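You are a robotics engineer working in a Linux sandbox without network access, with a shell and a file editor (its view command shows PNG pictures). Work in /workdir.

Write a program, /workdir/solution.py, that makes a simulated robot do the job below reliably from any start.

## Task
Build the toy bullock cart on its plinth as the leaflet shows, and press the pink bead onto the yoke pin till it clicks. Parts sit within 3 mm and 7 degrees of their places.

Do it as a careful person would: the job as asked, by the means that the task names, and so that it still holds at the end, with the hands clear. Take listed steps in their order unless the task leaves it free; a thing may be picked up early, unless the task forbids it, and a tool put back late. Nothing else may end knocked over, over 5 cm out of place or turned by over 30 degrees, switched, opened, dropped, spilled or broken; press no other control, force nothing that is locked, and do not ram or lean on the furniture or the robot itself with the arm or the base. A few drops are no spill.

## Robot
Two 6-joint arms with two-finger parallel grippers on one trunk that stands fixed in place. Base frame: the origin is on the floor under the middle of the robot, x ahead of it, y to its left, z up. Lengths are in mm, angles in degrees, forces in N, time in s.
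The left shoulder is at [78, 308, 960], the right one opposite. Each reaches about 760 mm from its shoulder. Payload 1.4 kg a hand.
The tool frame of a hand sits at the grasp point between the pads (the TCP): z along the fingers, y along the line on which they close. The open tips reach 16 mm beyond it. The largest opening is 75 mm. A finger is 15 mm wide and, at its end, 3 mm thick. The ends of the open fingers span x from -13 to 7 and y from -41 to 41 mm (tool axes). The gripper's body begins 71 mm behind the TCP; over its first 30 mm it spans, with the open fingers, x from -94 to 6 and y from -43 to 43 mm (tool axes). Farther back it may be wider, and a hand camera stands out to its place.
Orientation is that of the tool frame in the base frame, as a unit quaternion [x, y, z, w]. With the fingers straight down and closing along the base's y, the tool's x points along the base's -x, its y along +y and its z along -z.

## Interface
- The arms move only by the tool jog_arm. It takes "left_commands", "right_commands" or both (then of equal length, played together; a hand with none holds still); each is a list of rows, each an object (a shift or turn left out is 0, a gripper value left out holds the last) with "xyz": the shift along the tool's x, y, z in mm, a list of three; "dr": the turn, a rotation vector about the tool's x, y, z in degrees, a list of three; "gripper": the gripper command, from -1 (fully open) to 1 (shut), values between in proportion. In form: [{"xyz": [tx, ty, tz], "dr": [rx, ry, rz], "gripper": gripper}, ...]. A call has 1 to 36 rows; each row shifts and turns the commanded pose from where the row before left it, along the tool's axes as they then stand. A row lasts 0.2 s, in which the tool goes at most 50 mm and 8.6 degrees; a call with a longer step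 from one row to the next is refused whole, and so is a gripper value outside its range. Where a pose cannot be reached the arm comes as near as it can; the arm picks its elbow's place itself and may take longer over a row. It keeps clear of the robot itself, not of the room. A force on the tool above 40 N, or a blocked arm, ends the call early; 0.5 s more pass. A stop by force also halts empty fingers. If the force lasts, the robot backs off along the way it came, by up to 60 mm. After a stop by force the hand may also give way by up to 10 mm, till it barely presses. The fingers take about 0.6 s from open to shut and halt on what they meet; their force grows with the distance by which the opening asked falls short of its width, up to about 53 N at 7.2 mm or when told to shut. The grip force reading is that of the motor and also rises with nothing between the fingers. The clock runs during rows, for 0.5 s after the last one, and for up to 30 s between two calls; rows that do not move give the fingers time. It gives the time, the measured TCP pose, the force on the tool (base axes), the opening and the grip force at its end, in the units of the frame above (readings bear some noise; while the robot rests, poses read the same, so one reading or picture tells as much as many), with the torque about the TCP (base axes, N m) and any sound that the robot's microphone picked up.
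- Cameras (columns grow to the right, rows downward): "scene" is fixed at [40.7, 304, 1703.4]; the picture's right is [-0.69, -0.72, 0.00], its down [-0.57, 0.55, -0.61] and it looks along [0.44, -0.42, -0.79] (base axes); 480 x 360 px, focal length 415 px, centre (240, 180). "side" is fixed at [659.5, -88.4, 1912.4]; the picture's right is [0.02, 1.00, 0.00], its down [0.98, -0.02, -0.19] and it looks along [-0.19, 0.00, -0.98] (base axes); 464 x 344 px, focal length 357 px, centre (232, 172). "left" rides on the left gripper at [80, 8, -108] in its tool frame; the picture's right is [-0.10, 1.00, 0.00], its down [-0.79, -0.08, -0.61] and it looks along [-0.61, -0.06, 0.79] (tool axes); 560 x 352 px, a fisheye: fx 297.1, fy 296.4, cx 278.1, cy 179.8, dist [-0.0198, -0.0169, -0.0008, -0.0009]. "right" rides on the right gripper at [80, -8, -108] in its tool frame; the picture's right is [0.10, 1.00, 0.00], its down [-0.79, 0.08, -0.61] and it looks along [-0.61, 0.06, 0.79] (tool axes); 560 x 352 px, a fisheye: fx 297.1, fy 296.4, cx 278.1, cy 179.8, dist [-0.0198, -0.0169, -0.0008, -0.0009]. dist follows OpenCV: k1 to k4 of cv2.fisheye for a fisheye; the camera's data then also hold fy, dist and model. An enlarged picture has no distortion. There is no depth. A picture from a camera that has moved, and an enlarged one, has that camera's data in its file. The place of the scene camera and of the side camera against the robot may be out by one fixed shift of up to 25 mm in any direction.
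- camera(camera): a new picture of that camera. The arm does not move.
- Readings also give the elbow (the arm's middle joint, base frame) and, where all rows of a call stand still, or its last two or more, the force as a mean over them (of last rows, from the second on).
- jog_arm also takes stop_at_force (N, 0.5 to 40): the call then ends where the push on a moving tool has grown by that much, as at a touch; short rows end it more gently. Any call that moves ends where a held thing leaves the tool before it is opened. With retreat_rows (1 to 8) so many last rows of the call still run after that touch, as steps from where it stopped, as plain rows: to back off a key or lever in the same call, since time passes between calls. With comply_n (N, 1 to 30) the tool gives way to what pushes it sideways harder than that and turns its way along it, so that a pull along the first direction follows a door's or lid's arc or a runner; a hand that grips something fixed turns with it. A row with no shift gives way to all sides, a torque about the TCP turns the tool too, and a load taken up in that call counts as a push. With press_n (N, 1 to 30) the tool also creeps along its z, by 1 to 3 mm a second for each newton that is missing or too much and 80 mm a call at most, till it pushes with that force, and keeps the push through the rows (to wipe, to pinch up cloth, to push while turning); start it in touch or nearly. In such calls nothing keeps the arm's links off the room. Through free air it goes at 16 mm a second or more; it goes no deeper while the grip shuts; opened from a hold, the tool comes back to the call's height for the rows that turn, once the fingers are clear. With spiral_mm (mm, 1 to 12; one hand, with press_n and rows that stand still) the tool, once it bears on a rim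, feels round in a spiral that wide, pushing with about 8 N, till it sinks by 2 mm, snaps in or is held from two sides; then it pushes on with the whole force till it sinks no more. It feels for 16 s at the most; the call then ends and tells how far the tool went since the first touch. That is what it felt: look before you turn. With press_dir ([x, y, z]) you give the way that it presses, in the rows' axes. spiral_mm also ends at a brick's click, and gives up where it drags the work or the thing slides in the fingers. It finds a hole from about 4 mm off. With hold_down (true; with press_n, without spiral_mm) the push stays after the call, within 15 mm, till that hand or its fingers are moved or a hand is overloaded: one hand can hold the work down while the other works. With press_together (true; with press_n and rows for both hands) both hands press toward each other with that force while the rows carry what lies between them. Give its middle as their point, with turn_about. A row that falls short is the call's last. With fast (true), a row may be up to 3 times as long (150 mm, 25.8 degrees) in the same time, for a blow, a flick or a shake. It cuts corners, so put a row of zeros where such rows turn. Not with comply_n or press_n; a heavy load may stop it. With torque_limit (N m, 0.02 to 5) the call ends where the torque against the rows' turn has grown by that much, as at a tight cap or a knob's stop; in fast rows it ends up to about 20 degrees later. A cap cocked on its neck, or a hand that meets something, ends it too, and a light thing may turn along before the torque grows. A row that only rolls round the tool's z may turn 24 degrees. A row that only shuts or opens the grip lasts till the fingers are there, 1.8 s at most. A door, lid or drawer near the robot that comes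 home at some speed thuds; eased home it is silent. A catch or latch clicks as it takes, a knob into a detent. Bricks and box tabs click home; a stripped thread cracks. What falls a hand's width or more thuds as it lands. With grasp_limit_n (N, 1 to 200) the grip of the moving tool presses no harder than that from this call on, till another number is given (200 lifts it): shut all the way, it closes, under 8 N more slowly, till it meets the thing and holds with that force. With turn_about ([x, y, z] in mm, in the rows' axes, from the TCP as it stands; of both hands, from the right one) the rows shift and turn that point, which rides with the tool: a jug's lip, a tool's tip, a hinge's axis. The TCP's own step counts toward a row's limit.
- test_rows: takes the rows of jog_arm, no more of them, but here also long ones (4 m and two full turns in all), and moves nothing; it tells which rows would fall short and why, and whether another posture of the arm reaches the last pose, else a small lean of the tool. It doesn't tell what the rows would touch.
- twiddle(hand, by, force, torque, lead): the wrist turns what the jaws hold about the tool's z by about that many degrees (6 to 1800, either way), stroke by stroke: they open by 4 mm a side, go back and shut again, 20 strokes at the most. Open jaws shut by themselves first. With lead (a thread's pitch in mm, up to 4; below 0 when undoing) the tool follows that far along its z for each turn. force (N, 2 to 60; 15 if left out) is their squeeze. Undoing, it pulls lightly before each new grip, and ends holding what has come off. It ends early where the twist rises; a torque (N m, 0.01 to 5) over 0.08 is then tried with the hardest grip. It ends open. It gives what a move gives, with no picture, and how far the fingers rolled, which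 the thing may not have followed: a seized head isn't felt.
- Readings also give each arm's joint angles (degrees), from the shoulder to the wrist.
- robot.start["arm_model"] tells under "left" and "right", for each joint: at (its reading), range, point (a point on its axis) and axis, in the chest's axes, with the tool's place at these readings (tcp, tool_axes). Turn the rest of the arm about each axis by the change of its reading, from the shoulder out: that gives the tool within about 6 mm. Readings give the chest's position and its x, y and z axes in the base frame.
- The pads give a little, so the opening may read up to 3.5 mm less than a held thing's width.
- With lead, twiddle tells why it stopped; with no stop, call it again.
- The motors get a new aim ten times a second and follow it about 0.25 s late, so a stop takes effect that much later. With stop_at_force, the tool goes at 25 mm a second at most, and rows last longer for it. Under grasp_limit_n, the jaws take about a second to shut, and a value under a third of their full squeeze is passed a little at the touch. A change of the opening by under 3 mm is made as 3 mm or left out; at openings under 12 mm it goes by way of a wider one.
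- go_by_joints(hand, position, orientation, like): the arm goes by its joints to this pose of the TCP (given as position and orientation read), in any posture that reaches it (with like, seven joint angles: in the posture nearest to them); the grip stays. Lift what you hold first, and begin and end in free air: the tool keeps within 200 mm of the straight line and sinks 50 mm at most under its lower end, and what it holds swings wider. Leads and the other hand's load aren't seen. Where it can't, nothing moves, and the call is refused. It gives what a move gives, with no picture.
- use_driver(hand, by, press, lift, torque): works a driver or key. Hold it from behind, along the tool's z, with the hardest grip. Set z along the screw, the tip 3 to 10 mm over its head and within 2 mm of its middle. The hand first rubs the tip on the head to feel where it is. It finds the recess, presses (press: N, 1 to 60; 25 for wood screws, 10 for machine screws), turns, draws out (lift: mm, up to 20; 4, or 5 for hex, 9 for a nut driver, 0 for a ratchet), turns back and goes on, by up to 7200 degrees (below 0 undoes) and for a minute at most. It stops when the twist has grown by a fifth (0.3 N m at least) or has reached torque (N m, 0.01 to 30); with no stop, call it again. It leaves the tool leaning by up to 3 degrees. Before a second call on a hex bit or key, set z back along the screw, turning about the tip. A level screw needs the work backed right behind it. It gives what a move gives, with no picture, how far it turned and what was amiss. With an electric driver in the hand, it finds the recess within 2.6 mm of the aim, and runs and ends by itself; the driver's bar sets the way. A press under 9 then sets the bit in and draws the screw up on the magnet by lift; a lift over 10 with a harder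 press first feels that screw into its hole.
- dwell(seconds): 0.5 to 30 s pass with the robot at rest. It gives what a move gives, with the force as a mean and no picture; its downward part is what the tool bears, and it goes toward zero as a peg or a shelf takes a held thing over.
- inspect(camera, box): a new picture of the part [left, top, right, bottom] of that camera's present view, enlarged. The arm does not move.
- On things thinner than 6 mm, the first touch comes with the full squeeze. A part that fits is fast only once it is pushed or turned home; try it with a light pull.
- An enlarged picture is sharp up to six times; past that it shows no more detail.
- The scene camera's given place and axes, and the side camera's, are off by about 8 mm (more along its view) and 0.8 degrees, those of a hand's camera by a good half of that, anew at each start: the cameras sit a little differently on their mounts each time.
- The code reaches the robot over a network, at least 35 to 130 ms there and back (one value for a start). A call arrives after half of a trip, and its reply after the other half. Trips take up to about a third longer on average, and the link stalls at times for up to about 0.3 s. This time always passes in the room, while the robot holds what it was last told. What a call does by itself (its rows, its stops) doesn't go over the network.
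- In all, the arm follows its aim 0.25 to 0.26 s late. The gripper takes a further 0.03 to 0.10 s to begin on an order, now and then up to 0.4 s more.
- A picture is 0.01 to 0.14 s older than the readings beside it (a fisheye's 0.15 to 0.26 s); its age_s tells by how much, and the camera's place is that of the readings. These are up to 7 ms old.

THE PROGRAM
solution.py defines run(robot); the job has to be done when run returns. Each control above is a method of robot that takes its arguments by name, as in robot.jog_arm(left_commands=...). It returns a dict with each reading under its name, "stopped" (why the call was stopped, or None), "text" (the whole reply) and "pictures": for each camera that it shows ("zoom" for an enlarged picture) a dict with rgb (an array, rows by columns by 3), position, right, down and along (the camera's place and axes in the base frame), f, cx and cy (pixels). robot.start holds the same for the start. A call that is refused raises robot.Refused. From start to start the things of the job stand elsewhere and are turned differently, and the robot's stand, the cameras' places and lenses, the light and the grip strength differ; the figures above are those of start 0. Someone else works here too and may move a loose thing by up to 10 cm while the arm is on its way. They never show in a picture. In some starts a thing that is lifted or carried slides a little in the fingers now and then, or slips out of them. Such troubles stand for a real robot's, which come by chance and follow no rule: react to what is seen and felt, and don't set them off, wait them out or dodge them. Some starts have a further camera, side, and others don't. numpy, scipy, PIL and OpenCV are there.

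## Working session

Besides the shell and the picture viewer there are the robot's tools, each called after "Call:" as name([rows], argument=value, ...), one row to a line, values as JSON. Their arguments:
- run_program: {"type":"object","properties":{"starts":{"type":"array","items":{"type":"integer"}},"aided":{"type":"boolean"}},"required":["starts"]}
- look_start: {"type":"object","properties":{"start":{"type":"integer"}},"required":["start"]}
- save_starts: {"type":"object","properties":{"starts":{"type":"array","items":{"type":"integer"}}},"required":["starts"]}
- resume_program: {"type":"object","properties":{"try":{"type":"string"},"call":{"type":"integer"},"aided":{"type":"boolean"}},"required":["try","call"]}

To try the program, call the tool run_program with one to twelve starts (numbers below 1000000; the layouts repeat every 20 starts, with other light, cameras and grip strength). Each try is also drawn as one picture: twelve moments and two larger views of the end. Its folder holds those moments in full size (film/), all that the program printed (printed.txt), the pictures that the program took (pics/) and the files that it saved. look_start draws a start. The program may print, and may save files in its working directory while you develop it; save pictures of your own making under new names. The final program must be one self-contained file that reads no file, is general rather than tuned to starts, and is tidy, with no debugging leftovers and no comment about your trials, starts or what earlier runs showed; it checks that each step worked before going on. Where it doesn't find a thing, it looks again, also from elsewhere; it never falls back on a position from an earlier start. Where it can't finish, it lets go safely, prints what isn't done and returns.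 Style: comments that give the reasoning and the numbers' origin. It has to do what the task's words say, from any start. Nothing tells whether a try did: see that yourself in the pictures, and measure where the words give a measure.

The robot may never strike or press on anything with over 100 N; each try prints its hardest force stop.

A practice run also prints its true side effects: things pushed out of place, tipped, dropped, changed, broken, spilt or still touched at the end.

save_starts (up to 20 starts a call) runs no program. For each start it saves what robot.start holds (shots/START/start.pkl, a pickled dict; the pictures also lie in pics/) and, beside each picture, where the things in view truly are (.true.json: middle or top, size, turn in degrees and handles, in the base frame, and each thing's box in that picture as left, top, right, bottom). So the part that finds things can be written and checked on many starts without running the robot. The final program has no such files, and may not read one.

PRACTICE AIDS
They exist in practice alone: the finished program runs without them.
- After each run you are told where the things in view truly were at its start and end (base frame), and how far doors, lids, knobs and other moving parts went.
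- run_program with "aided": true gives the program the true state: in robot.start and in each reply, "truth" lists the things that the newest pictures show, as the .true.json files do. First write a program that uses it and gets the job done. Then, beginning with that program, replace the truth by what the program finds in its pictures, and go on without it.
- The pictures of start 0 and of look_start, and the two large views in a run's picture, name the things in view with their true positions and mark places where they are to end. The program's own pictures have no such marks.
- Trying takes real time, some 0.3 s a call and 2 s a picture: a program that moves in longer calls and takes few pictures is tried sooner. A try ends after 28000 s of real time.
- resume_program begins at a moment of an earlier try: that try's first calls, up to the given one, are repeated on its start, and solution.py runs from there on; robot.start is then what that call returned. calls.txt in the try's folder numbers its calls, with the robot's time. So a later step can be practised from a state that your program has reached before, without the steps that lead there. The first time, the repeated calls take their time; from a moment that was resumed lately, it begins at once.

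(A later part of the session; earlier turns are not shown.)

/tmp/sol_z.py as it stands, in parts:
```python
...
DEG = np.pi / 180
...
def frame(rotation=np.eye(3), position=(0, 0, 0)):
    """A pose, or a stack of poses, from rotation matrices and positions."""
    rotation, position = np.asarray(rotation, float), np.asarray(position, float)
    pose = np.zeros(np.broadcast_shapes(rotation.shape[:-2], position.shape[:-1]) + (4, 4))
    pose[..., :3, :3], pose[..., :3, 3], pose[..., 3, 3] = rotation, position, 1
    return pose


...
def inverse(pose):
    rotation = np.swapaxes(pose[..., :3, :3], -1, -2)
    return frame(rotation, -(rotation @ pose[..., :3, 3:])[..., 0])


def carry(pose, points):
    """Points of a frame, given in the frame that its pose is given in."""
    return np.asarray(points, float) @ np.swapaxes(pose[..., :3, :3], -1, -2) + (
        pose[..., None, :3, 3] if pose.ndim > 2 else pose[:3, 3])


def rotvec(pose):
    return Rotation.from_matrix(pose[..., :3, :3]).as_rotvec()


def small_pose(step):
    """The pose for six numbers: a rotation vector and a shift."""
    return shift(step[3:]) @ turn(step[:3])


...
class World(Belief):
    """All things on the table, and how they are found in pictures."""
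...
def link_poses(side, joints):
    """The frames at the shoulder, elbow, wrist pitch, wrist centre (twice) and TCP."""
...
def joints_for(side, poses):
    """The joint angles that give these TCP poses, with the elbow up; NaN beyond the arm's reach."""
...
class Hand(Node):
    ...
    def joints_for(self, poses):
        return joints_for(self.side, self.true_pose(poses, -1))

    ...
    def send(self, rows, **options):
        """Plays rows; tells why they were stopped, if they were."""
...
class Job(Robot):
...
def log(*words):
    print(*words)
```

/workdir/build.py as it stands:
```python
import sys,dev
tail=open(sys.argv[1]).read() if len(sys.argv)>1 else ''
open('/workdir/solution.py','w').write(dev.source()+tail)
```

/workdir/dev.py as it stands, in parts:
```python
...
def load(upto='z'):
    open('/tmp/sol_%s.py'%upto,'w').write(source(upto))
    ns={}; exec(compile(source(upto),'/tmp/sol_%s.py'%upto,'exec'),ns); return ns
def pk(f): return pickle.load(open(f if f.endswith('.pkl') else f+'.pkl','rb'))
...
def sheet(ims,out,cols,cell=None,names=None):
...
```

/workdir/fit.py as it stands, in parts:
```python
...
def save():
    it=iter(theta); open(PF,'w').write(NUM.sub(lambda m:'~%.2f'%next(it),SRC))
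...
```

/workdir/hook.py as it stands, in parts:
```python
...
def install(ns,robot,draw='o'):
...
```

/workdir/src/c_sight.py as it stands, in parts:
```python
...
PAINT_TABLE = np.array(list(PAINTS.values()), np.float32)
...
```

View /workdir/v/out.png

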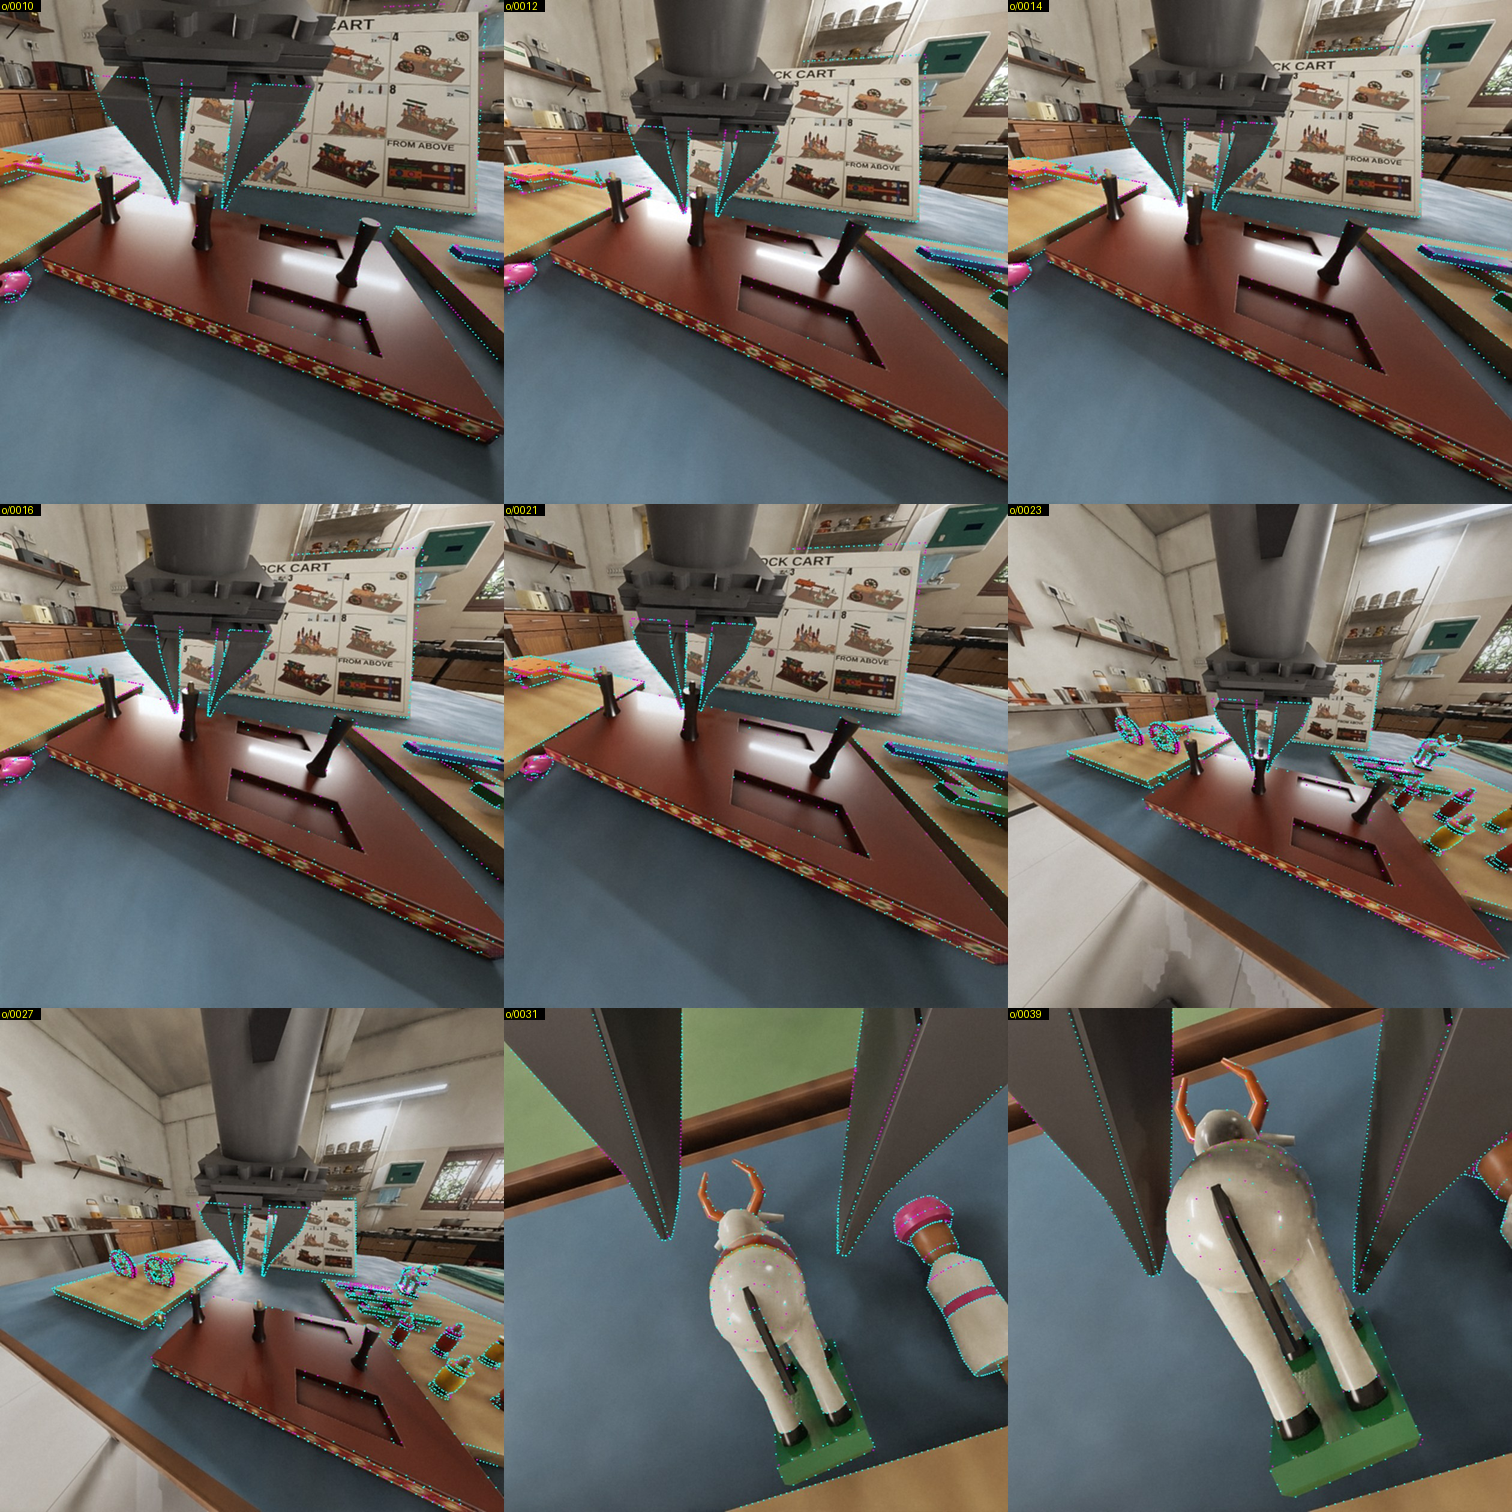

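```bash
cd /workdir; cat > an2.py <<'E'
import sys,pickle,dev,numpy as np
NS=dev.load(); globals().update(NS); np.set_printoptions(suppress=True,linewidth=200,precision=2)
def reading(r,h): return frame(Rotation.from_quat(r[h+'_orientation']).as_matrix(), r[h+'_position'])
def calls(run):
    f=open('runs/%s/replies.pkl'%run,'rb')
    while True:
        try: yield pickle.load(f)
        except EOFError: return
if __name__=='__main__':
  for run in sys.argv[1:]:
    it=calls(run); st=next(it)[2]; cmd={h:reading(st,h) for h in('left','right')}; last={h:joints_for(s,cmd[h]) for h,s in(('left',1),('right',-1))}; lc=dict(last)
    for n,(name,k,r) in enumerate(it):
        if name!='jog_arm': continue
        for h,s in(('left',1),('right',-1)):
            rows=k.get(h+'_commands')
            if not rows: continue
            for row in rows: cmd[h]=cmd[h]@small_pose(np.r_[np.array(row.get('dr',[0,0,0]))*DEG,row.get('xyz',[0,0,0])])
            q=joints_for(s,reading(r,h)); c=joints_for(s,cmd[h])
            print(n+1,h[0],len(rows),'dcmd',(c-lc[h])/DEG,'dq',(q-last[h])/DEG,'cmd-q',(c-q)/DEG,r['stopped'] or '')
            last[h]=q; lc[h]=c
E
python3 an2.py 017_start0 017_start3
```

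```text
1 l 12 dcmd [ 50.34 -13.29   1.28  -0.57  -0.99 -24.95] dq [ 50.16 -12.94   1.64  -0.7   -0.61 -24.29] cmd-q [ 0.18 -0.35 -0.36  0.13 -0.38 -0.66] 
2 r 12 dcmd [-33.61 -10.21   3.37  -4.68   0.98  41.45] dq [-33.24  -9.2    2.21  -3.93   0.42  40.8 ] cmd-q [-0.38 -1.01  1.16 -0.76  0.56  0.64] 
7 r 16 dcmd [ 74.39  38.46 -39.84  -5.89  38.09  64.07] dq [ 73.96  35.16 -35.83  -6.61  37.59  63.77] cmd-q [ 0.05  2.28 -2.85 -0.04  1.06  0.95] 
9 r 13 dcmd [ 28.15  19.75  14.56 -44.4  -45.56 -57.06] dq [ 28.27  20.65  11.1  -43.33 -44.12 -55.33] cmd-q [-0.08  1.39  0.61 -1.11 -0.38 -0.78] 
11 r 7 dcmd [ -1.17  10.58 -15.22   3.85   0.87  -1.43] dq [ -1.06  10.79 -13.97   2.98   0.03  -1.43] cmd-q [-0.18  1.18 -0.64 -0.25  0.46 -0.78] 
13 r 5 dcmd [ 0.65 -3.32 -0.54  2.31  0.11  1.12] dq [ 0.24 -0.14 -1.15  1.14  0.12  0.03] cmd-q [ 0.23 -2.   -0.04  0.93  0.45  0.31] 
15 r 4 dcmd [ 0.2  -0.36  2.22 -1.09 -1.23  0.12] dq [ 0.12 -0.15  1.35  0.12 -0.36  0.02] cmd-q [ 0.31 -2.21  0.83 -0.28 -0.42  0.4 ] 
17 r 4 dcmd [ 0.05 -0.21 -1.45 -0.32  1.32  0.01] dq [-0.02 -0.08 -0.49 -0.01  0.31  0.01] cmd-q [ 0.38 -2.34 -0.13 -0.59  0.59  0.4 ] 
19 r 2 dcmd [0. 0. 0. 0. 0. 0.] dq [ 0.09 -0.11  0.19 -0.24  0.17  0.01] cmd-q [ 0.29 -2.23 -0.32 -0.35  0.42  0.39] 
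20 r 5 dcmd [ 0.   -1.94 -4.37  7.15 -0.    0.  ] dq [ 0.09  0.01 -4.35  8.22  0.29  0.18] cmd-q [ 0.2  -4.18 -0.34 -1.42  0.13  0.21] 
22 r 6 dcmd [  3.66 -31.68  56.1  -24.08  -3.71   4.71] dq [  3.32 -32.6   55.79 -23.06  -1.93   4.06] cmd-q [ 0.54 -3.25 -0.03 -2.44 -1.66  0.85] 
24 r 4 dcmd [ 0.65  7.57  0.5  -4.78 -1.14  1.96] dq [ 1.22  3.2  -0.04 -2.87 -2.23  1.55] cmd-q [-0.03  1.12  0.51 -4.36 -0.57  1.26] 
25 r 2 dcmd [0. 0. 0. 0. 0. 0.] dq [ 0.05  0.29 -0.03 -3.55 -0.26  0.87] cmd-q [-0.08  0.83  0.54 -0.81 -0.31  0.39] 
26 r 6 dcmd [  1.64 -12.4    1.93   6.83  -1.3    1.4 ] dq [  1.58 -10.27   1.68   4.74  -1.34   1.26] cmd-q [-0.01 -1.3   0.79  1.28 -0.28  0.54] 
28 r 13 dcmd [-50.13  20.83 -42.58  33.69 -13.67 -56.27] dq [-50.95  18.49 -40.88  33.91 -13.08 -55.26] cmd-q [ 0.81  1.04 -0.91  1.07 -0.86 -0.47] 
30 r 20 dcmd [-23.35  16.16 -13.33   6.74  38.02 102.45] dq [-22.53  16.96 -14.4    7.74  36.55 101.45] cmd-q [-0.01  0.24  0.16  0.07  0.61  0.54] 
32 r 5 dcmd [  0.82   3.23   6.23 -11.22   2.9   -1.49] dq [  0.63   2.16   6.54 -11.16   2.63  -0.23] cmd-q [ 0.18  1.31 -0.15  0.    0.89 -0.72] 
34 r 4 dcmd [-0.61  1.16 -2.55  1.7   0.3  -0.36] dq [-0.25  0.71 -1.2   0.6   0.54 -0.37] cmd-q [-0.18  1.76 -1.5   1.1   0.64 -0.71] 
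36 r 4 dcmd [-0.13  0.38  0.12  0.12 -1.41 -0.04] dq [-0.06  0.43 -0.43  0.29 -0.18 -0.05] cmd-q [-0.25  1.72 -0.96  0.93 -0.58 -0.7 ] 
38 r 4 dcmd [-0.13  0.03  1.35 -0.01 -0.21  1.04] dq [-0.02  0.61  0.09  0.41 -0.29  0.05] cmd-q [-0.37  1.14  0.31  0.52 -0.5   0.29] 
40 r 2 dcmd [0. 0. 0. 0. 0. 0.] dq [-0.04  0.04 -0.04 -0.01  0.12 -0.02] cmd-q [-0.33  1.1   0.34  0.53 -0.62  0.31] 
41 r 6 dcmd [ 0.   -5.44 -4.99  6.43  0.12 -0.02] dq [ 0.12 -3.14 -3.49  6.32 -0.42  0.11] cmd-q [-0.45 -1.21 -1.16  0.64 -0.08  0.18] 
1 l 17 dcmd [119.14 -23.53  13.02  -1.22  -0.87  43.81] dq [119.27 -22.84  12.5   -0.64  -0.53  43.37] cmd-q [-0.13 -0.69  0.53 -0.58 -0.34  0.44] 
2 r 12 dcmd [-32.92 -11.2   -1.7    1.02   0.97  42.25] dq [-32.68 -10.33  -0.98   0.56   0.45  41.73] cmd-q [-0.24 -0.87 -0.73  0.46  0.52  0.52] 
10 r 13 dcmd [ 66.8   24.1  -19.19  -6.22  40.39  54.55] dq [ 66.47  22.62 -19.09  -4.86  40.04  54.1 ] cmd-q [ 0.09  0.61 -0.82 -0.9   0.87  0.96] 
12 r 11 dcmd [ 31.78  30.04  -3.9  -34.5  -58.89 -17.64] dq [ 32.03  30.02  -4.79 -33.86 -57.36 -15.95] cmd-q [-0.16  0.63  0.06 -1.53 -0.66 -0.72] 
14 r 7 dcmd [-1.52  4.53  1.83 -8.3  -0.58 -0.43] dq [-1.38  4.01  3.17 -9.44 -1.38 -0.47] cmd-q [-0.29  1.15 -1.28 -0.4   0.14 -0.68] 
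16 r 4 dcmd [ 0.7   0.77 -1.91  2.34 -0.    1.23] dq [ 0.3   0.56 -2.23  1.26  0.04  0.12] cmd-q [ 0.11  1.36 -0.96  0.67  0.1   0.43] 
18 r 4 dcmd [0.17 0.23 1.27 0.49 0.14 0.36] dq [0.04 0.19 0.25 0.8  0.07 0.46] cmd-q [0.23 1.39 0.06 0.36 0.17 0.33] 
20 r 4 dcmd [ 0.15  0.07 -1.35 -1.43  0.04 -1.22] dq [ 0.13  0.27 -1.   -0.24 -0.05 -0.12] cmd-q [ 0.25  1.19 -0.29 -0.83  0.26 -0.77] 
22 r 2 dcmd [0. 0. 0. 0. 0. 0.] dq [-0.04 -0.03  0.1  -0.05 -0.02 -0.29] cmd-q [ 0.29  1.23 -0.4  -0.78  0.28 -0.48] 
23 r 5 dcmd [-0.04 -5.79 -3.47  7.09 -0.02  0.  ] dq [-0.01 -1.11 -1.55  6.01  0.42 -0.06] cmd-q [ 0.26 -3.46 -2.32  0.3  -0.16 -0.42] 
25 r 16 dcmd [  8.66 -15.39  30.96 -10.75  35.11 -77.46] dq [  8.85 -18.25  28.98  -8.67  34.06 -77.17] cmd-q [ 0.07 -0.6  -0.34 -1.78  0.88 -0.71] 
27 r 4 dcmd [-0.6   5.83 -4.46  0.16 -1.2  -1.99] dq [-0.45  4.5  -3.67 -0.74 -0.29 -1.35] cmd-q [-0.07  0.73 -1.13 -0.88 -0.02 -1.35] 
28 r 2 dcmd [0. 0. 0. 0. 0. 0.] dq [ 0.05 -0.08  0.11 -0.04  0.1   0.07] cmd-q [-0.12  0.81 -1.25 -0.84 -0.12 -1.41] 
29 r 5 dcmd [ -2.1  -10.96   1.71   7.42   1.55  -1.08] dq [-1.94 -9.15  0.23  5.88  0.6  -1.83] cmd-q [-0.28 -1.    0.23  0.69  0.82 -0.66] 
31 r 11 dcmd [-36.33  11.76 -27.28   8.9  -27.54 -30.03] dq [-36.92   9.26 -25.79   9.11 -25.98 -30.29] cmd-q [ 0.31  1.5  -1.27  0.48 -0.74 -0.4 ] 
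33 r 13 dcmd [-13.27  12.7   -0.42 -15.76  26.21  76.87] dq [-12.88  13.17  -1.   -14.12  24.91  75.76] cmd-q [-0.08  1.04 -0.68 -1.15  0.56  0.71] 
35 r 7 dcmd [  1.6   12.5  -16.31   6.49  -0.88   0.94] dq [  1.35  12.28 -15.67   5.36   0.18   1.03] cmd-q [ 0.17  1.25 -1.33 -0.02 -0.5   0.62] 
37 r 2 dcmd [0. 0. 0. 0. 0. 0.] dq [-0.04  0.11 -0.23  0.12  0.22  0.15] cmd-q [ 0.21  1.14 -1.1  -0.13 -0.72  0.46] 
38 r 6 dcmd [-0.04 -4.91 -4.64  7.47  0.22  0.  ] dq [ 0.07 -2.38 -4.25  6.48 -0.24  0.03] cmd-q [ 0.11 -1.39 -1.48  0.85 -0.26  0.43] 
```

```bash
cd /workdir; ls runs/015_start0 | head -20; cat runs/015_start0/solution.py 2>/dev/null | head -70; head -c 5000 runs/015_start0/printed.txt; cat an1.py | head -40
```

```text
calls.txt
cmd.npy
film
film.png
pics
printed.txt
s00.pkl
s00.png
s01.pkl
s01.png
s02.pkl
s02.png
s03.pkl
s03.png
s04.pkl
s04.png
s05.pkl
s05.png
s06.pkl
s06.png
import numpy as np, sys, os, time, pickle
sys.path.insert(0,'/workdir')
from kin0 import *
def tool(P,az,tilt,roll=0):
    T=np.eye(4); T[:3,:3]=Rz(np.radians(az))@Ry(np.radians(180-tilt))@Rz(np.radians(roll)); T[:3,3]=P; return T
def run(robot):
    d=Dev(robot); s=int(os.getcwd().split('start')[-1]); rng=np.random.default_rng(s)
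    h='left' if s==0 else 'right'
    T=tool([470,20,880],-30,25) if s==0 else tool([470,-60,880],30,20,40)
    d.go(h,T); d.r=robot.dwell(seconds=1.5)
    q0=ik(h,T); q=q0.copy(); v=np.zeros(6); sc=np.radians([.15,.35,.5,.5,.5,.5]); log=[]
    for k in range(90):
        v=0.6*v+sc*rng.normal(size=6)-0.08*(q-q0); q=q+v
        B=fk(h,q); rows=path_rows(h,d.cmd[h],B); d.cmd[h]=B
        d.r=robot.jog_arm(**{h+'_commands':rows+[{},{}]})
        z=robot.inspect(camera=h,box=[150,20,410,250])['pictures']['zoom']; d.save(z,'s%02d'%k,h)
        log.append(q.copy())
    np.save('cmd.npy',np.array(log)); print(d.r['text'])
t: 133.5
left_position: [468.5, 18.4, 863.9]
left_orientation: [0.242, 0.948, -0.058, 0.196]
left_ft_force: [-4.1, 2.9, -1.2]
left_mean force: [-4.27, 2.35, -1.05]
left_moment: [-0.04, -0.01, 0.01]
left_grip_width: 74.9
left_finger_force: 0.1
left_joint angles: [34.6, 41.3, 0.0, 75.5, 39.6, 91.6, 5.7]
left_elbow: [220.0, 190.0, 1157.9]
right_position: [228.9, -490.4, 1019.7]
right_orientation: [0.006, 1.0, -0.005, 0.0]
right_ft_force: [-0.5, 0.2, 0.1]
right_mean force: [-0.11, -0.19, -0.03]
right_moment: [0.03, 0.03, -0.02]
right_grip_width: 74.9
right_finger_force: 0.1
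right_joint angles: [-41.6, 3.2, 0.0, 92.3, 84.1, 90.5, -40.9]
right_elbow: [85.8, -323.2, 1224.0]
left joints allow a turn about the tool's z of: [120.0, -110.0]
chest position: [-0.1, 0.0, 960.0]
chest axes: [[1.0, 0.0, 0.0], [0.0, 1.0, 0.0], [0.0, 0.0, 1.0]]
import pickle,sys,numpy as np
from kin0 import *
np.set_printoptions(precision=2,suppress=True,linewidth=200)
def jac(h,q):
    T=fk(h,q); J=np.zeros((6,6))
    for j in range(6):
        e=np.zeros(6);e[j]=1e-5; U=fk(h,q+e)
        J[:3,j]=(U[:3,3]-T[:3,3])/1e-5/1000; J[3:,j]=Rot.from_matrix(U[:3,:3]@T[:3,:3].T).as_rotvec()/1e-5
    return J
L=pickle.load(open(sys.argv[1],'rb')); h=sys.argv[2]
for e in L[int(sys.argv[3]):int(sys.argv[4])]:
    r=e['r']; q=ik(h,pose(r,h)); qc=ik(h,e['cmd'][h])
    tau=jac(h,q).T@np.r_[r.get(h+'_mean force',r[h+'_ft_force']),r[h+'_moment']]
    D=pose(r,h); C=e['cmd'][h]; print('%-10s'%str(e['tag']),r['t'],'err',D[:3,3]-C[:3,3],np.degrees(Rot.from_matrix(D[:3,:3]@C[:3,:3].T).as_rotvec()),'q-c',np.degrees(q-qc),'F',np.array(r[h+'_ft_force']),'tau',tau)
```

```bash
cd /workdir; cat > x2.py <<'E'


def run(robot):
    import sys,os; sys.path.insert(0,'/workdir'); import hook
    robot=hook.Rec(robot); hook.install(globals(),robot)
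    job=Job(robot); w=job.world; s=int(os.getcwd().split('start')[-1])
    hand=job.hands[1]
    q0=np.array([25,25,100,45,-10,20])*DEG
    d=np.array([1,1,-1,1,1,1])*DEG*(1 if s%2 else -1)
    for size,nrows,opt in [(0.05,1,{}),(0.2,1,{}),(0.2,4,{}),(0.6,1,{}),(0.6,6,{}),(0.2,1,dict(stop_at_force=30)),(0,3,{})]:
        hand.send(hand.rows([q0-8*d])+[{}]); hand.aim=q0-8*d
        hand.send(hand.rows([q0-3*d])+[{},{}]); hand.aim=q0-3*d
        E=[]
        for k in range(14):
            aims=[hand.aim+size*d*(j+1)/nrows for j in range(nrows)]
            hand.send(hand.rows(aims)+[{}],**opt); hand.aim=aims[-1]
            e=inverse(link_poses(-1,hand.aim)[-1])@hand.reading
            E.append(np.r_[(hand.aim-hand.joints)/DEG,e[:3,3],rotvec(e)/DEG])
        E=np.array(E); log(size,nrows,opt,'mean',E.mean(0)[:6].round(2),'step sd',np.diff(E,axis=0).std(0).round(2),'sd',E.std(0).round(2))
        np.save('E_%s_%s_%d.npy'%(size,nrows,len(opt)),E)
E
python3 build.py x2.py
```

```text
(no output)
```

Call:
run_program(starts=[1,2])

```text
start 1: the program ran to its end; ended at 141 s after 112 calls; force stops 0; side effects: none; picture: runs/018_start1/film.png
truly, at the start (base frame, mm): cart plinth middle [547.0, -51.0, 777.0], turned -168.0 degrees; brass linchpin middle [442.0, 191.0, 761.0], turned -15.0 degrees; cart side rail middle [550.0, -269.0, 768.0], turned -85.0 degrees; cart wheel middle [492.0, 226.0, 785.0], turned -86.0 degrees; cart wheel middle [484.0, 350.0, 785.0], turned -86.0 degrees; brass linchpin middle [537.0, 113.0, 755.0], turned -44.0 degrees; cart side rail middle [594.0, -266.0, 768.0], turned -85.0 degrees; red cart stake middle [446.0, -286.0, 777.0], turned 95.0 degrees; wooden bullock middle [702.0, -401.0, 798.0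], turned -39.0 degrees; yellow cart stake middle [442.0, -236.0, 777.0], turned 95.0 degrees; red cart stake middle [450.0, -336.0, 777.0], turned 95.0 degrees; red cart stake middle [491.0, -232.0, 777.0], turned 95.0 degrees; cart bed middle [603.0, 295.0, 782.0], turned -86.0 degrees; yellow cart stake middle [500.0, -332.0, 777.0], turned 95.0 degrees; red cart stake middle [495.0, -282.0, 777.0], turned 95.0 degrees; toy milk churn middle [349.0, -358.0, 752.0], turned 55.0 degrees
truly, at the end (base frame, mm): cart plinth middle [547.0, -51.0, 777.0], turned -168.0 degrees; brass linchpin middle [448.0, 192.0, 760.0], turned -12.0 degrees; cart side rail middle [550.0, -269.0, 768.0], turned -85.0 degrees; cart wheel middle [492.0, 226.0, 785.0], turned -86.0 degrees; cart wheel middle [484.0, 351.0, 785.0], turned -86.0 degrees; brass linchpin middle [537.0, 113.0, 755.0], turned -44.0 degrees; cart side rail middle [594.0, -266.0, 768.0], turned -85.0 degrees; red cart stake middle [446.0, -286.0, 777.0], turned 95.0 degrees; wooden bullock middle [702.0, -401.0, 798.0], turned -39.0 degrees; yellow cart stake middle [442.0, -236.0, 777.0], turned 95.0 degrees; red cart stake middle [450.0, -336.0, 777.0], turned 95.0 degrees; red cart stake middle [491.0, -232.0, 777.0], turned 95.0 degrees; cart bed middle [603.0, 296.0, 782.0], turned -86.0 degrees; yellow cart stake middle [500.0, -332.0, 777.0], turned 95.0 degrees; red cart stake middle [495.0, -282.0, 777.0], turned 95.0 degrees; toy milk churn middle [349.0, -358.0, 752.0], turned 55.0 degrees
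[16 17/18] 0.05 1 {} mean [ 0.39  0.99 -0.89  0.69  0.67  0.35] step sd [0.07 0.09 0.12 0.13 0.1  0.1  0.25 0.36 0.39 0.07 0.1  0.09] sd [0.09 0.07 0.19 0.2  0.1  0.1  0.47 0.44 0.84 0.06 0.1  0.07]
[32 34/34] 0.2 1 {} mean [ 0.31  0.94 -0.92  0.78  0.65  0.41] step sd [0.09 0.12 0.21 0.24 0.17 0.11 0.53 0.7  0.47 0.17 0.15 0.13] sd [0.13 0.07 0.14 0.14 0.15 0.13 0.71 0.91 0.35 0.15 0.11 0.19]
[48 58/57] 0.2 4 {} mean [ 0.31  0.76 -0.51  0.48  0.71  0.4 ] step sd [0.12 0.18 0.2  0.15 0.2  0.19 0.66 0.7  0.5  0.18 0.17 0.14] sd [0.09 0.13 0.14 0.13 0.15 0.14 0.47 0.52 0.51 0.15 0.11 0.09]
[64 74/73] 0.6 1 {} mean [ 0.23  1.09 -0.77  0.48  0.74  0.43] step sd [0.12 0.29 0.28 0.24 0.17 0.2  0.55 0.63 0.88 0.12 0.26 0.19] sd [0.1  0.19 0.32 0.26 0.12 0.13 0.81 0.47 0.82 0.12 0.15 0.12]
[80 104/92] 0.6 6 {} mean [ 0.13  0.88 -0.53  0.33  0.76  0.29] step sd [0.14 0.2  0.35 0.29 0.17 0.09 0.75 0.85 0.79 0.15 0.16 0.13] sd [0.1  0.12 0.26 0.24 0.13 0.09 0.55 0.64 0.63 0.11 0.13 0.1 ]
[96 120/103] 0.2 1 {'stop_at_force': 30} mean [ 0.1   0.73 -0.48  0.4   0.79  0.19] step sd [0.11 0.21 0.28 0.29 0.21 0.13 0.55 0.57 0.83 0.21 0.22 0.11] sd [0.13 0.14 0.18 0.19 0.15 0.12 0.43 0.59 0.55 0.15 0.13 0.11]
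[112 141/117] 0 3 {} mean [-0.14  0.01  0.44  0.21  0.78  0.12] step sd [0.01 0.02 0.02 0.02 0.03 0.01 0.05 0.05 0.05 0.03 0.   0.  ] sd [0.02 0.05 0.09 0.03 0.05 0.02 0.28 0.22 0.04 0.05 0.   0.01]

start 2: the program ran to its end; ended at 142 s after 112 calls; force stops 0; side effects: none; picture: runs/018_start2/film.png
truly, at the start (base frame, mm): cart plinth middle [533.0, 16.0, 777.0], turned -88.0 degrees; brass linchpin middle [386.0, 473.0, 755.0], turned -66.0 degrees; cart side rail middle [502.0, -240.0, 768.0], turned -93.0 degrees; cart wheel middle [445.0, 256.0, 785.0], turned -90.0 degrees; cart wheel middle [445.0, 381.0, 785.0], turned -90.0 degrees; brass linchpin middle [490.0, 464.0, 755.0], turned -10.0 degrees; cart side rail middle [547.0, -242.0, 768.0], turned -93.0 degrees; red cart stake middle [396.0, -242.0, 777.0], turned 87.0 degrees; wooden bullock middle [595.0, -436.0, 798.0], turned -140.0 degrees; yellow cart stake middle [399.0, -192.0, 777.0], turned 87.0 degrees; red cart stake middle [394.0, -292.0, 777.0], turned 87.0 degrees; red cart stake middle [449.0, -195.0, 777.0], turned 87.0 degrees; cart bed middle [560.0, 318.0, 782.0], turned -90.0 degrees; yellow cart stake middle [444.0, -295.0, 777.0], turned 87.0 degrees; red cart stake middle [446.0, -245.0, 777.0], turned 87.0 degrees; toy milk churn middle [449.0, -499.0, 753.0], turned -2.0 degrees
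truly, at the end (base frame, mm): cart plinth middle [533.0, 16.0, 777.0], turned -88.0 degrees; brass linchpin middle [386.0, 473.0, 755.0], turned -66.0 degrees; cart side rail middle [502.0, -240.0, 768.0], turned -93.0 degrees; cart wheel middle [445.0, 256.0, 785.0], turned -90.0 degrees; cart wheel middle [445.0, 381.0, 785.0], turned -90.0 degrees; brass linchpin middle [490.0, 464.0, 755.0], turned -10.0 degrees; cart side rail middle [547.0, -242.0, 768.0], turned -93.0 degrees; red cart stake middle [396.0, -242.0, 777.0], turned 87.0 degrees; wooden bullock middle [595.0, -436.0, 798.0], turned -140.0 degrees; yellow cart stake middle [399.0, -192.0, 777.0], turned 87.0 degrees; red cart stake middle [394.0, -292.0, 777.0], turned 87.0 degrees; red cart stake middle [449.0, -195.0, 777.0], turned 87.0 degrees; cart bed middle [560.0, 318.0, 782.0], turned -90.0 degrees; yellow cart stake middle [444.0, -295.0, 777.0], turned 87.0 degrees; red cart stake middle [446.0, -245.0, 777.0], turned 87.0 degrees; toy milk churn middle [449.0, -499.0, 753.0], turned -2.0 degrees
[16 18/13] 0.05 1 {} mean [-0.14 -1.53  0.68 -0.58 -0.94 -0.44] step sd [0.04 0.16 0.17 0.15 0.08 0.09 0.31 0.36 0.4  0.05 0.16 0.09] sd [0.05 0.22 0.27 0.17 0.07 0.1  0.64 0.48 0.54 0.05 0.15 0.11]
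[32 34/23] 0.2 1 {} mean [-0.23 -1.6   0.6  -0.48 -0.82 -0.64] step sd [0.17 0.23 0.26 0.26 0.25 0.16 0.5  0.54 0.7  0.18 0.28 0.17] sd [0.13 0.16 0.19 0.19 0.18 0.13 0.43 0.53 0.63 0.13 0.17 0.12]
[48 58/37] 0.2 4 {} mean [-0.06 -1.79  0.6  -0.36 -0.75 -0.59] step sd [0.14 0.21 0.23 0.23 0.23 0.11 0.55 0.64 0.62 0.19 0.24 0.14] sd [0.1  0.2  0.2  0.17 0.16 0.08 0.58 0.47 0.76 0.14 0.16 0.1 ]
[64 74/49] 0.6 1 {} mean [-0.03 -1.92  0.89 -0.52 -0.68 -0.74] step sd [0.1  0.21 0.26 0.22 0.15 0.18 1.04 0.71 0.84 0.15 0.24 0.17] sd [0.13 0.19 0.17 0.21 0.12 0.14 0.72 1.29 1.36 0.21 0.19 0.14]
[80 104/67] 0.6 6 {} mean [ 0.13 -1.89  0.92 -0.58 -0.78 -0.54] step sd [0.15 0.29 0.37 0.34 0.14 0.29 0.88 0.95 1.04 0.16 0.23 0.17] sd [0.1  0.22 0.27 0.22 0.12 0.18 0.59 0.82 0.6  0.14 0.15 0.14]
[96 121/77] 0.2 1 {'stop_at_force': 30} mean [ 0.28 -1.75  0.54 -0.29 -0.77 -0.34] step sd [0.16 0.2  0.22 0.25 0.27 0.15 0.49 0.65 0.53 0.23 0.26 0.14] sd [0.17 0.22 0.34 0.28 0.17 0.16 0.46 1.28 0.52 0.15 0.2  0.09]
[112 142/89] 0 3 {} mean [ 0.55 -1.52  0.74 -0.56 -0.74 -0.57] step sd [0.01 0.02 0.02 0.01 0.   0.01 0.07 0.05 0.09 0.   0.   0.  ] sd [0.01 0.08 0.09 0.02 0.   0.01 0.3  0.14 0.2  0.   0.   0.  ]
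```

```bash
cd /workdir; python3 an2.py 018_start1 | sed -n '3,32p' | cut -d' ' -f1- | sed 's/dcmd.*dq/dq/'; python3 an2.py 018_start2 | sed -n '3,16p' | sed 's/dcmd.*dq/dq/'
```

```text
3 r 2 dq [ 0.08  0.17 -0.22  0.08 -0.03  0.2 ] cmd-q [ 0.52  1.   -1.3   1.16  0.62  0.54] 
4 r 2 dq [ 0.15  0.08 -0.25  0.35 -0.    0.29] cmd-q [ 0.42  0.97 -1.1   0.86  0.68  0.3 ] 
5 r 2 dq [ 0.01  0.03  0.03 -0.06 -0.    0.01] cmd-q [ 0.45  0.99 -1.17  0.97  0.73  0.34] 
6 r 2 dq [-0.03  0.08 -0.21  0.17  0.26  0.01] cmd-q [ 0.53  0.96 -1.01  0.85  0.52  0.38] 
7 r 2 dq [ 0.16  0.07 -0.16  0.21  0.03 -0.05] cmd-q [ 0.42  0.93 -0.9   0.69  0.55  0.48] 
8 r 2 dq [ 0.01  0.   -0.03  0.03 -0.    0.01] cmd-q [ 0.45  0.98 -0.92  0.71  0.6   0.52] 
9 r 2 dq [ 0.06  0.08 -0.28  0.3   0.12  0.2 ] cmd-q [ 0.45  0.95 -0.69  0.46  0.54  0.37] 
10 r 2 dq [ 0.13  0.08 -0.09  0.04 -0.03  0.13] cmd-q [ 0.37  0.92 -0.65  0.47  0.62  0.29] 
11 r 2 dq [ 0.13 -0.02  0.07 -0.02 -0.03  0.13] cmd-q [ 0.29  0.99 -0.77  0.55  0.7   0.21] 
12 r 2 dq [ 0.01  0.02 -0.05  0.03 -0.    0.01] cmd-q [ 0.33  1.02 -0.77  0.56  0.75  0.25] 
13 r 2 dq [ 0.01  0.01 -0.01  0.01 -0.    0.01] cmd-q [ 0.36  1.06 -0.81  0.6   0.8   0.29] 
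14 r 2 dq [ 0.1   0.03 -0.08  0.02  0.1  -0.01] cmd-q [ 0.31  1.08 -0.78  0.64  0.75  0.34] 
15 r 2 dq [ 0.15 -0.04  0.06  0.02 -0.03  0.15] cmd-q [ 0.21  1.17 -0.89  0.67  0.84  0.24] 
16 r 2 dq [-0.04  0.32 -0.25  0.21  0.25 -0.09] cmd-q [ 0.3   0.9  -0.68  0.5   0.63  0.38] 
17 r 3 dq [-5.32 -3.74  4.35 -4.44 -4.29 -4.68] cmd-q [-0.08 -1.06  0.67 -0.76 -0.78 -0.63] 
18 r 4 dq [ 5.23  2.9  -3.01  3.21  3.38  4.16] cmd-q [-0.31  1.03 -1.32  1.03  0.85  0.21] 
19 r 2 dq [-0.13  0.37 -0.59  0.46  0.72 -0.01] cmd-q [ 0.02  0.87 -0.93  0.78  0.32  0.42] 
20 r 2 dq [ 0.15  0.06  0.02  0.2  -0.05  0.06] cmd-q [ 0.08  1.   -1.15  0.78  0.58  0.56] 
21 r 2 dq [ 0.01  0.27 -0.32  0.18  0.02  0.14] cmd-q [ 0.26  0.94 -1.03  0.8   0.76  0.62] 
22 r 2 dq [ 0.1   0.23 -0.37  0.2   0.24  0.14] cmd-q [ 0.37  0.9  -0.87  0.8   0.72  0.68] 
23 r 2 dq [ 0.18  0.19 -0.24  0.23 -0.03  0.43] cmd-q [ 0.39  0.91 -0.82  0.78  0.95  0.45] 
24 r 2 dq [ 0.09  0.25 -0.2   0.24  0.66  0.32] cmd-q [ 0.49  0.86 -0.82  0.74  0.48  0.33] 
25 r 2 dq [ 0.26 -0.03  0.05 -0.07  0.18  0.04] cmd-q [ 0.44  1.08 -1.07  1.01  0.5   0.49] 
26 r 2 dq [ 0.28  0.42 -0.62  0.69  0.09  0.34] cmd-q [ 0.36  0.86 -0.65  0.52  0.6   0.35] 
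27 r 2 dq [ 0.11  0.13  0.01 -0.04  0.13  0.14] cmd-q [ 0.45  0.93 -0.86  0.76  0.67  0.41] 
28 r 2 dq [ 0.22  0.24 -0.13  0.07  0.25  0.26] cmd-q [ 0.43  0.89 -0.93  0.88  0.62  0.34] 
29 r 2 dq [ 0.35  0.09 -0.08  0.06  0.2   0.15] cmd-q [ 0.27  1.   -1.06  1.02  0.62  0.39] 
30 r 2 dq [ 0.23  0.33 -0.55  0.71  0.13  0.3 ] cmd-q [ 0.24  0.88 -0.71  0.5   0.69  0.3 ] 
31 r 2 dq [ 0.21  0.14  0.08 -0.11  0.11  0.23] cmd-q [ 0.24  0.94 -0.98  0.81  0.79  0.27] 
32 r 2 dq [ 0.15  0.06 -0.23  0.23  0.21  0.3 ] cmd-q [ 0.29  1.08 -0.95  0.78  0.78  0.17] 
3 r 2 dq [-0.06 -0.04  0.29 -0.3  -0.15 -0.07] cmd-q [-0.06 -1.65  1.1  -0.82 -0.87 -0.62] 
4 r 2 dq [-0.03  0.01  0.09 -0.1   0.01 -0.14] cmd-q [-0.08 -1.7   1.06 -0.77 -0.92 -0.52] 
5 r 2 dq [ 0.01 -0.03  0.22 -0.19  0.   -0.1 ] cmd-q [-0.14 -1.72  0.89 -0.62 -0.98 -0.47] 
6 r 2 dq [0. 0. 0. 0. 0. 0.] cmd-q [-0.19 -1.77  0.94 -0.67 -1.03 -0.52] 
7 r 2 dq [-0.06 -0.11  0.2  -0.1   0.01 -0.18] cmd-q [-0.18 -1.71  0.79 -0.62 -1.09 -0.39] 
8 r 2 dq [-0.1  -0.07  0.08 -0.08 -0.15 -0.  ] cmd-q [-0.13 -1.69  0.76 -0.6  -0.99 -0.44] 
9 r 2 dq [-0.09 -0.   -0.02  0.07 -0.09  0.03] cmd-q [-0.09 -1.73  0.82 -0.72 -0.94 -0.52] 
10 r 2 dq [-0.08 -0.11  0.15 -0.05  0.01 -0.08] cmd-q [-0.06 -1.67  0.72 -0.72 -1.   -0.49] 
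11 r 2 dq [-0.01 -0.58  0.55 -0.51 -0.23 -0.29] cmd-q [-0.1  -1.14  0.22 -0.26 -0.82 -0.25] 
12 r 2 dq [-0.01 -0.01  0.02 -0.01  0.   -0.01] cmd-q [-0.14 -1.18  0.26 -0.3  -0.87 -0.29] 
13 r 2 dq [-0.01 -0.01  0.02 -0.01  0.   -0.01] cmd-q [-0.17 -1.22  0.29 -0.35 -0.92 -0.32] 
14 r 2 dq [-0.04  0.1  -0.15  0.1  -0.11  0.07] cmd-q [-0.18 -1.38  0.5  -0.5  -0.86 -0.45] 
15 r 2 dq [-0.01  0.01 -0.09  0.08  0.   -0.01] cmd-q [-0.22 -1.44  0.64 -0.63 -0.91 -0.48] 
16 r 2 dq [-0.07 -0.14  0.13 -0.11 -0.04 -0.08] cmd-q [-0.2  -1.35  0.56 -0.57 -0.92 -0.46] 
```

```bash
cd /workdir; grep -E "plinth to|find (linch|bead)" runs/017_start3/printed.txt | cut -c1-200; cat > /tmp/l.py <<'E'
import sys; sys.path.insert(0,'/workdir')
import dev,numpy as np,cv2
NS=dev.load(); globals().update(NS); np.set_printoptions(suppress=True,linewidth=200,precision=0)
L=dev.pk('/workdir/layouts'); W=World(); T=[W.table,W.leaflet,W.left_tray,W.right_tray,W.plinth]+W.parts
ims=[]
for s in range(20):
    im=np.full((330,620,3),255,np.uint8); l=L[s]
    P=lambda p:np.c_[310-p[:,1]/2.2,400-p[:,0]/2.2].astype(int)
    lo=l['tb'][1]; cv2.polylines(im,[P(np.array([[lo[0]+600,lo[1]],lo[:2],[lo[0],lo[1]+1185],[lo[0]+600,lo[1]+1185]]))],False,(0,0,0))
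    for k,t in enumerate(T):
        if k in l and k:
            p=carry(l[k][1],t.shape.points); o=np.argsort(p[:,2]); 
            for q,c in zip(P(p[o]),PAINT_TABLE[t.shape.paints[o],:3]): cv2.circle(im,tuple(int(v) for v in q),1,tuple(float(v) for v in c),-1)
            if t.name=='linchpin': cv2.circle(im,tuple(int(v) for v in P(p.mean(0)[None])[0]),7,(255,0,0))
    for y in(300,-300): cv2.circle(im,tuple(int(v) for v in P(np.array([[60,y]]))[0]),int(515/2.2),(0,160,0))
    ims.append(im)
dev.sheet(ims,'out',4,names=range(20),cell=480)
E
python3 /tmp/l.py
```

```text
[6 7/18]     find bead True (array([419., 273., 764.]), array([ 0.71, -0.7 , -0.02])) ['652 0.78 267', '696 0.73 255']
[6 7/20]     find linchpin True (array([ 456., -690.,  746.]), array([0.99, 0.02, 0.14])) ['597 0.63 134', '595 0.61 133']
[6 7/21]     find linchpin True (array([ 792., -696.,  746.]), array([-1.  ,  0.07,  0.03])) ['610 0.64 153', '597 0.60 128']
[9 7/33] plinth to [406. -84. 740.] 0 gap 22.281483336117617
```

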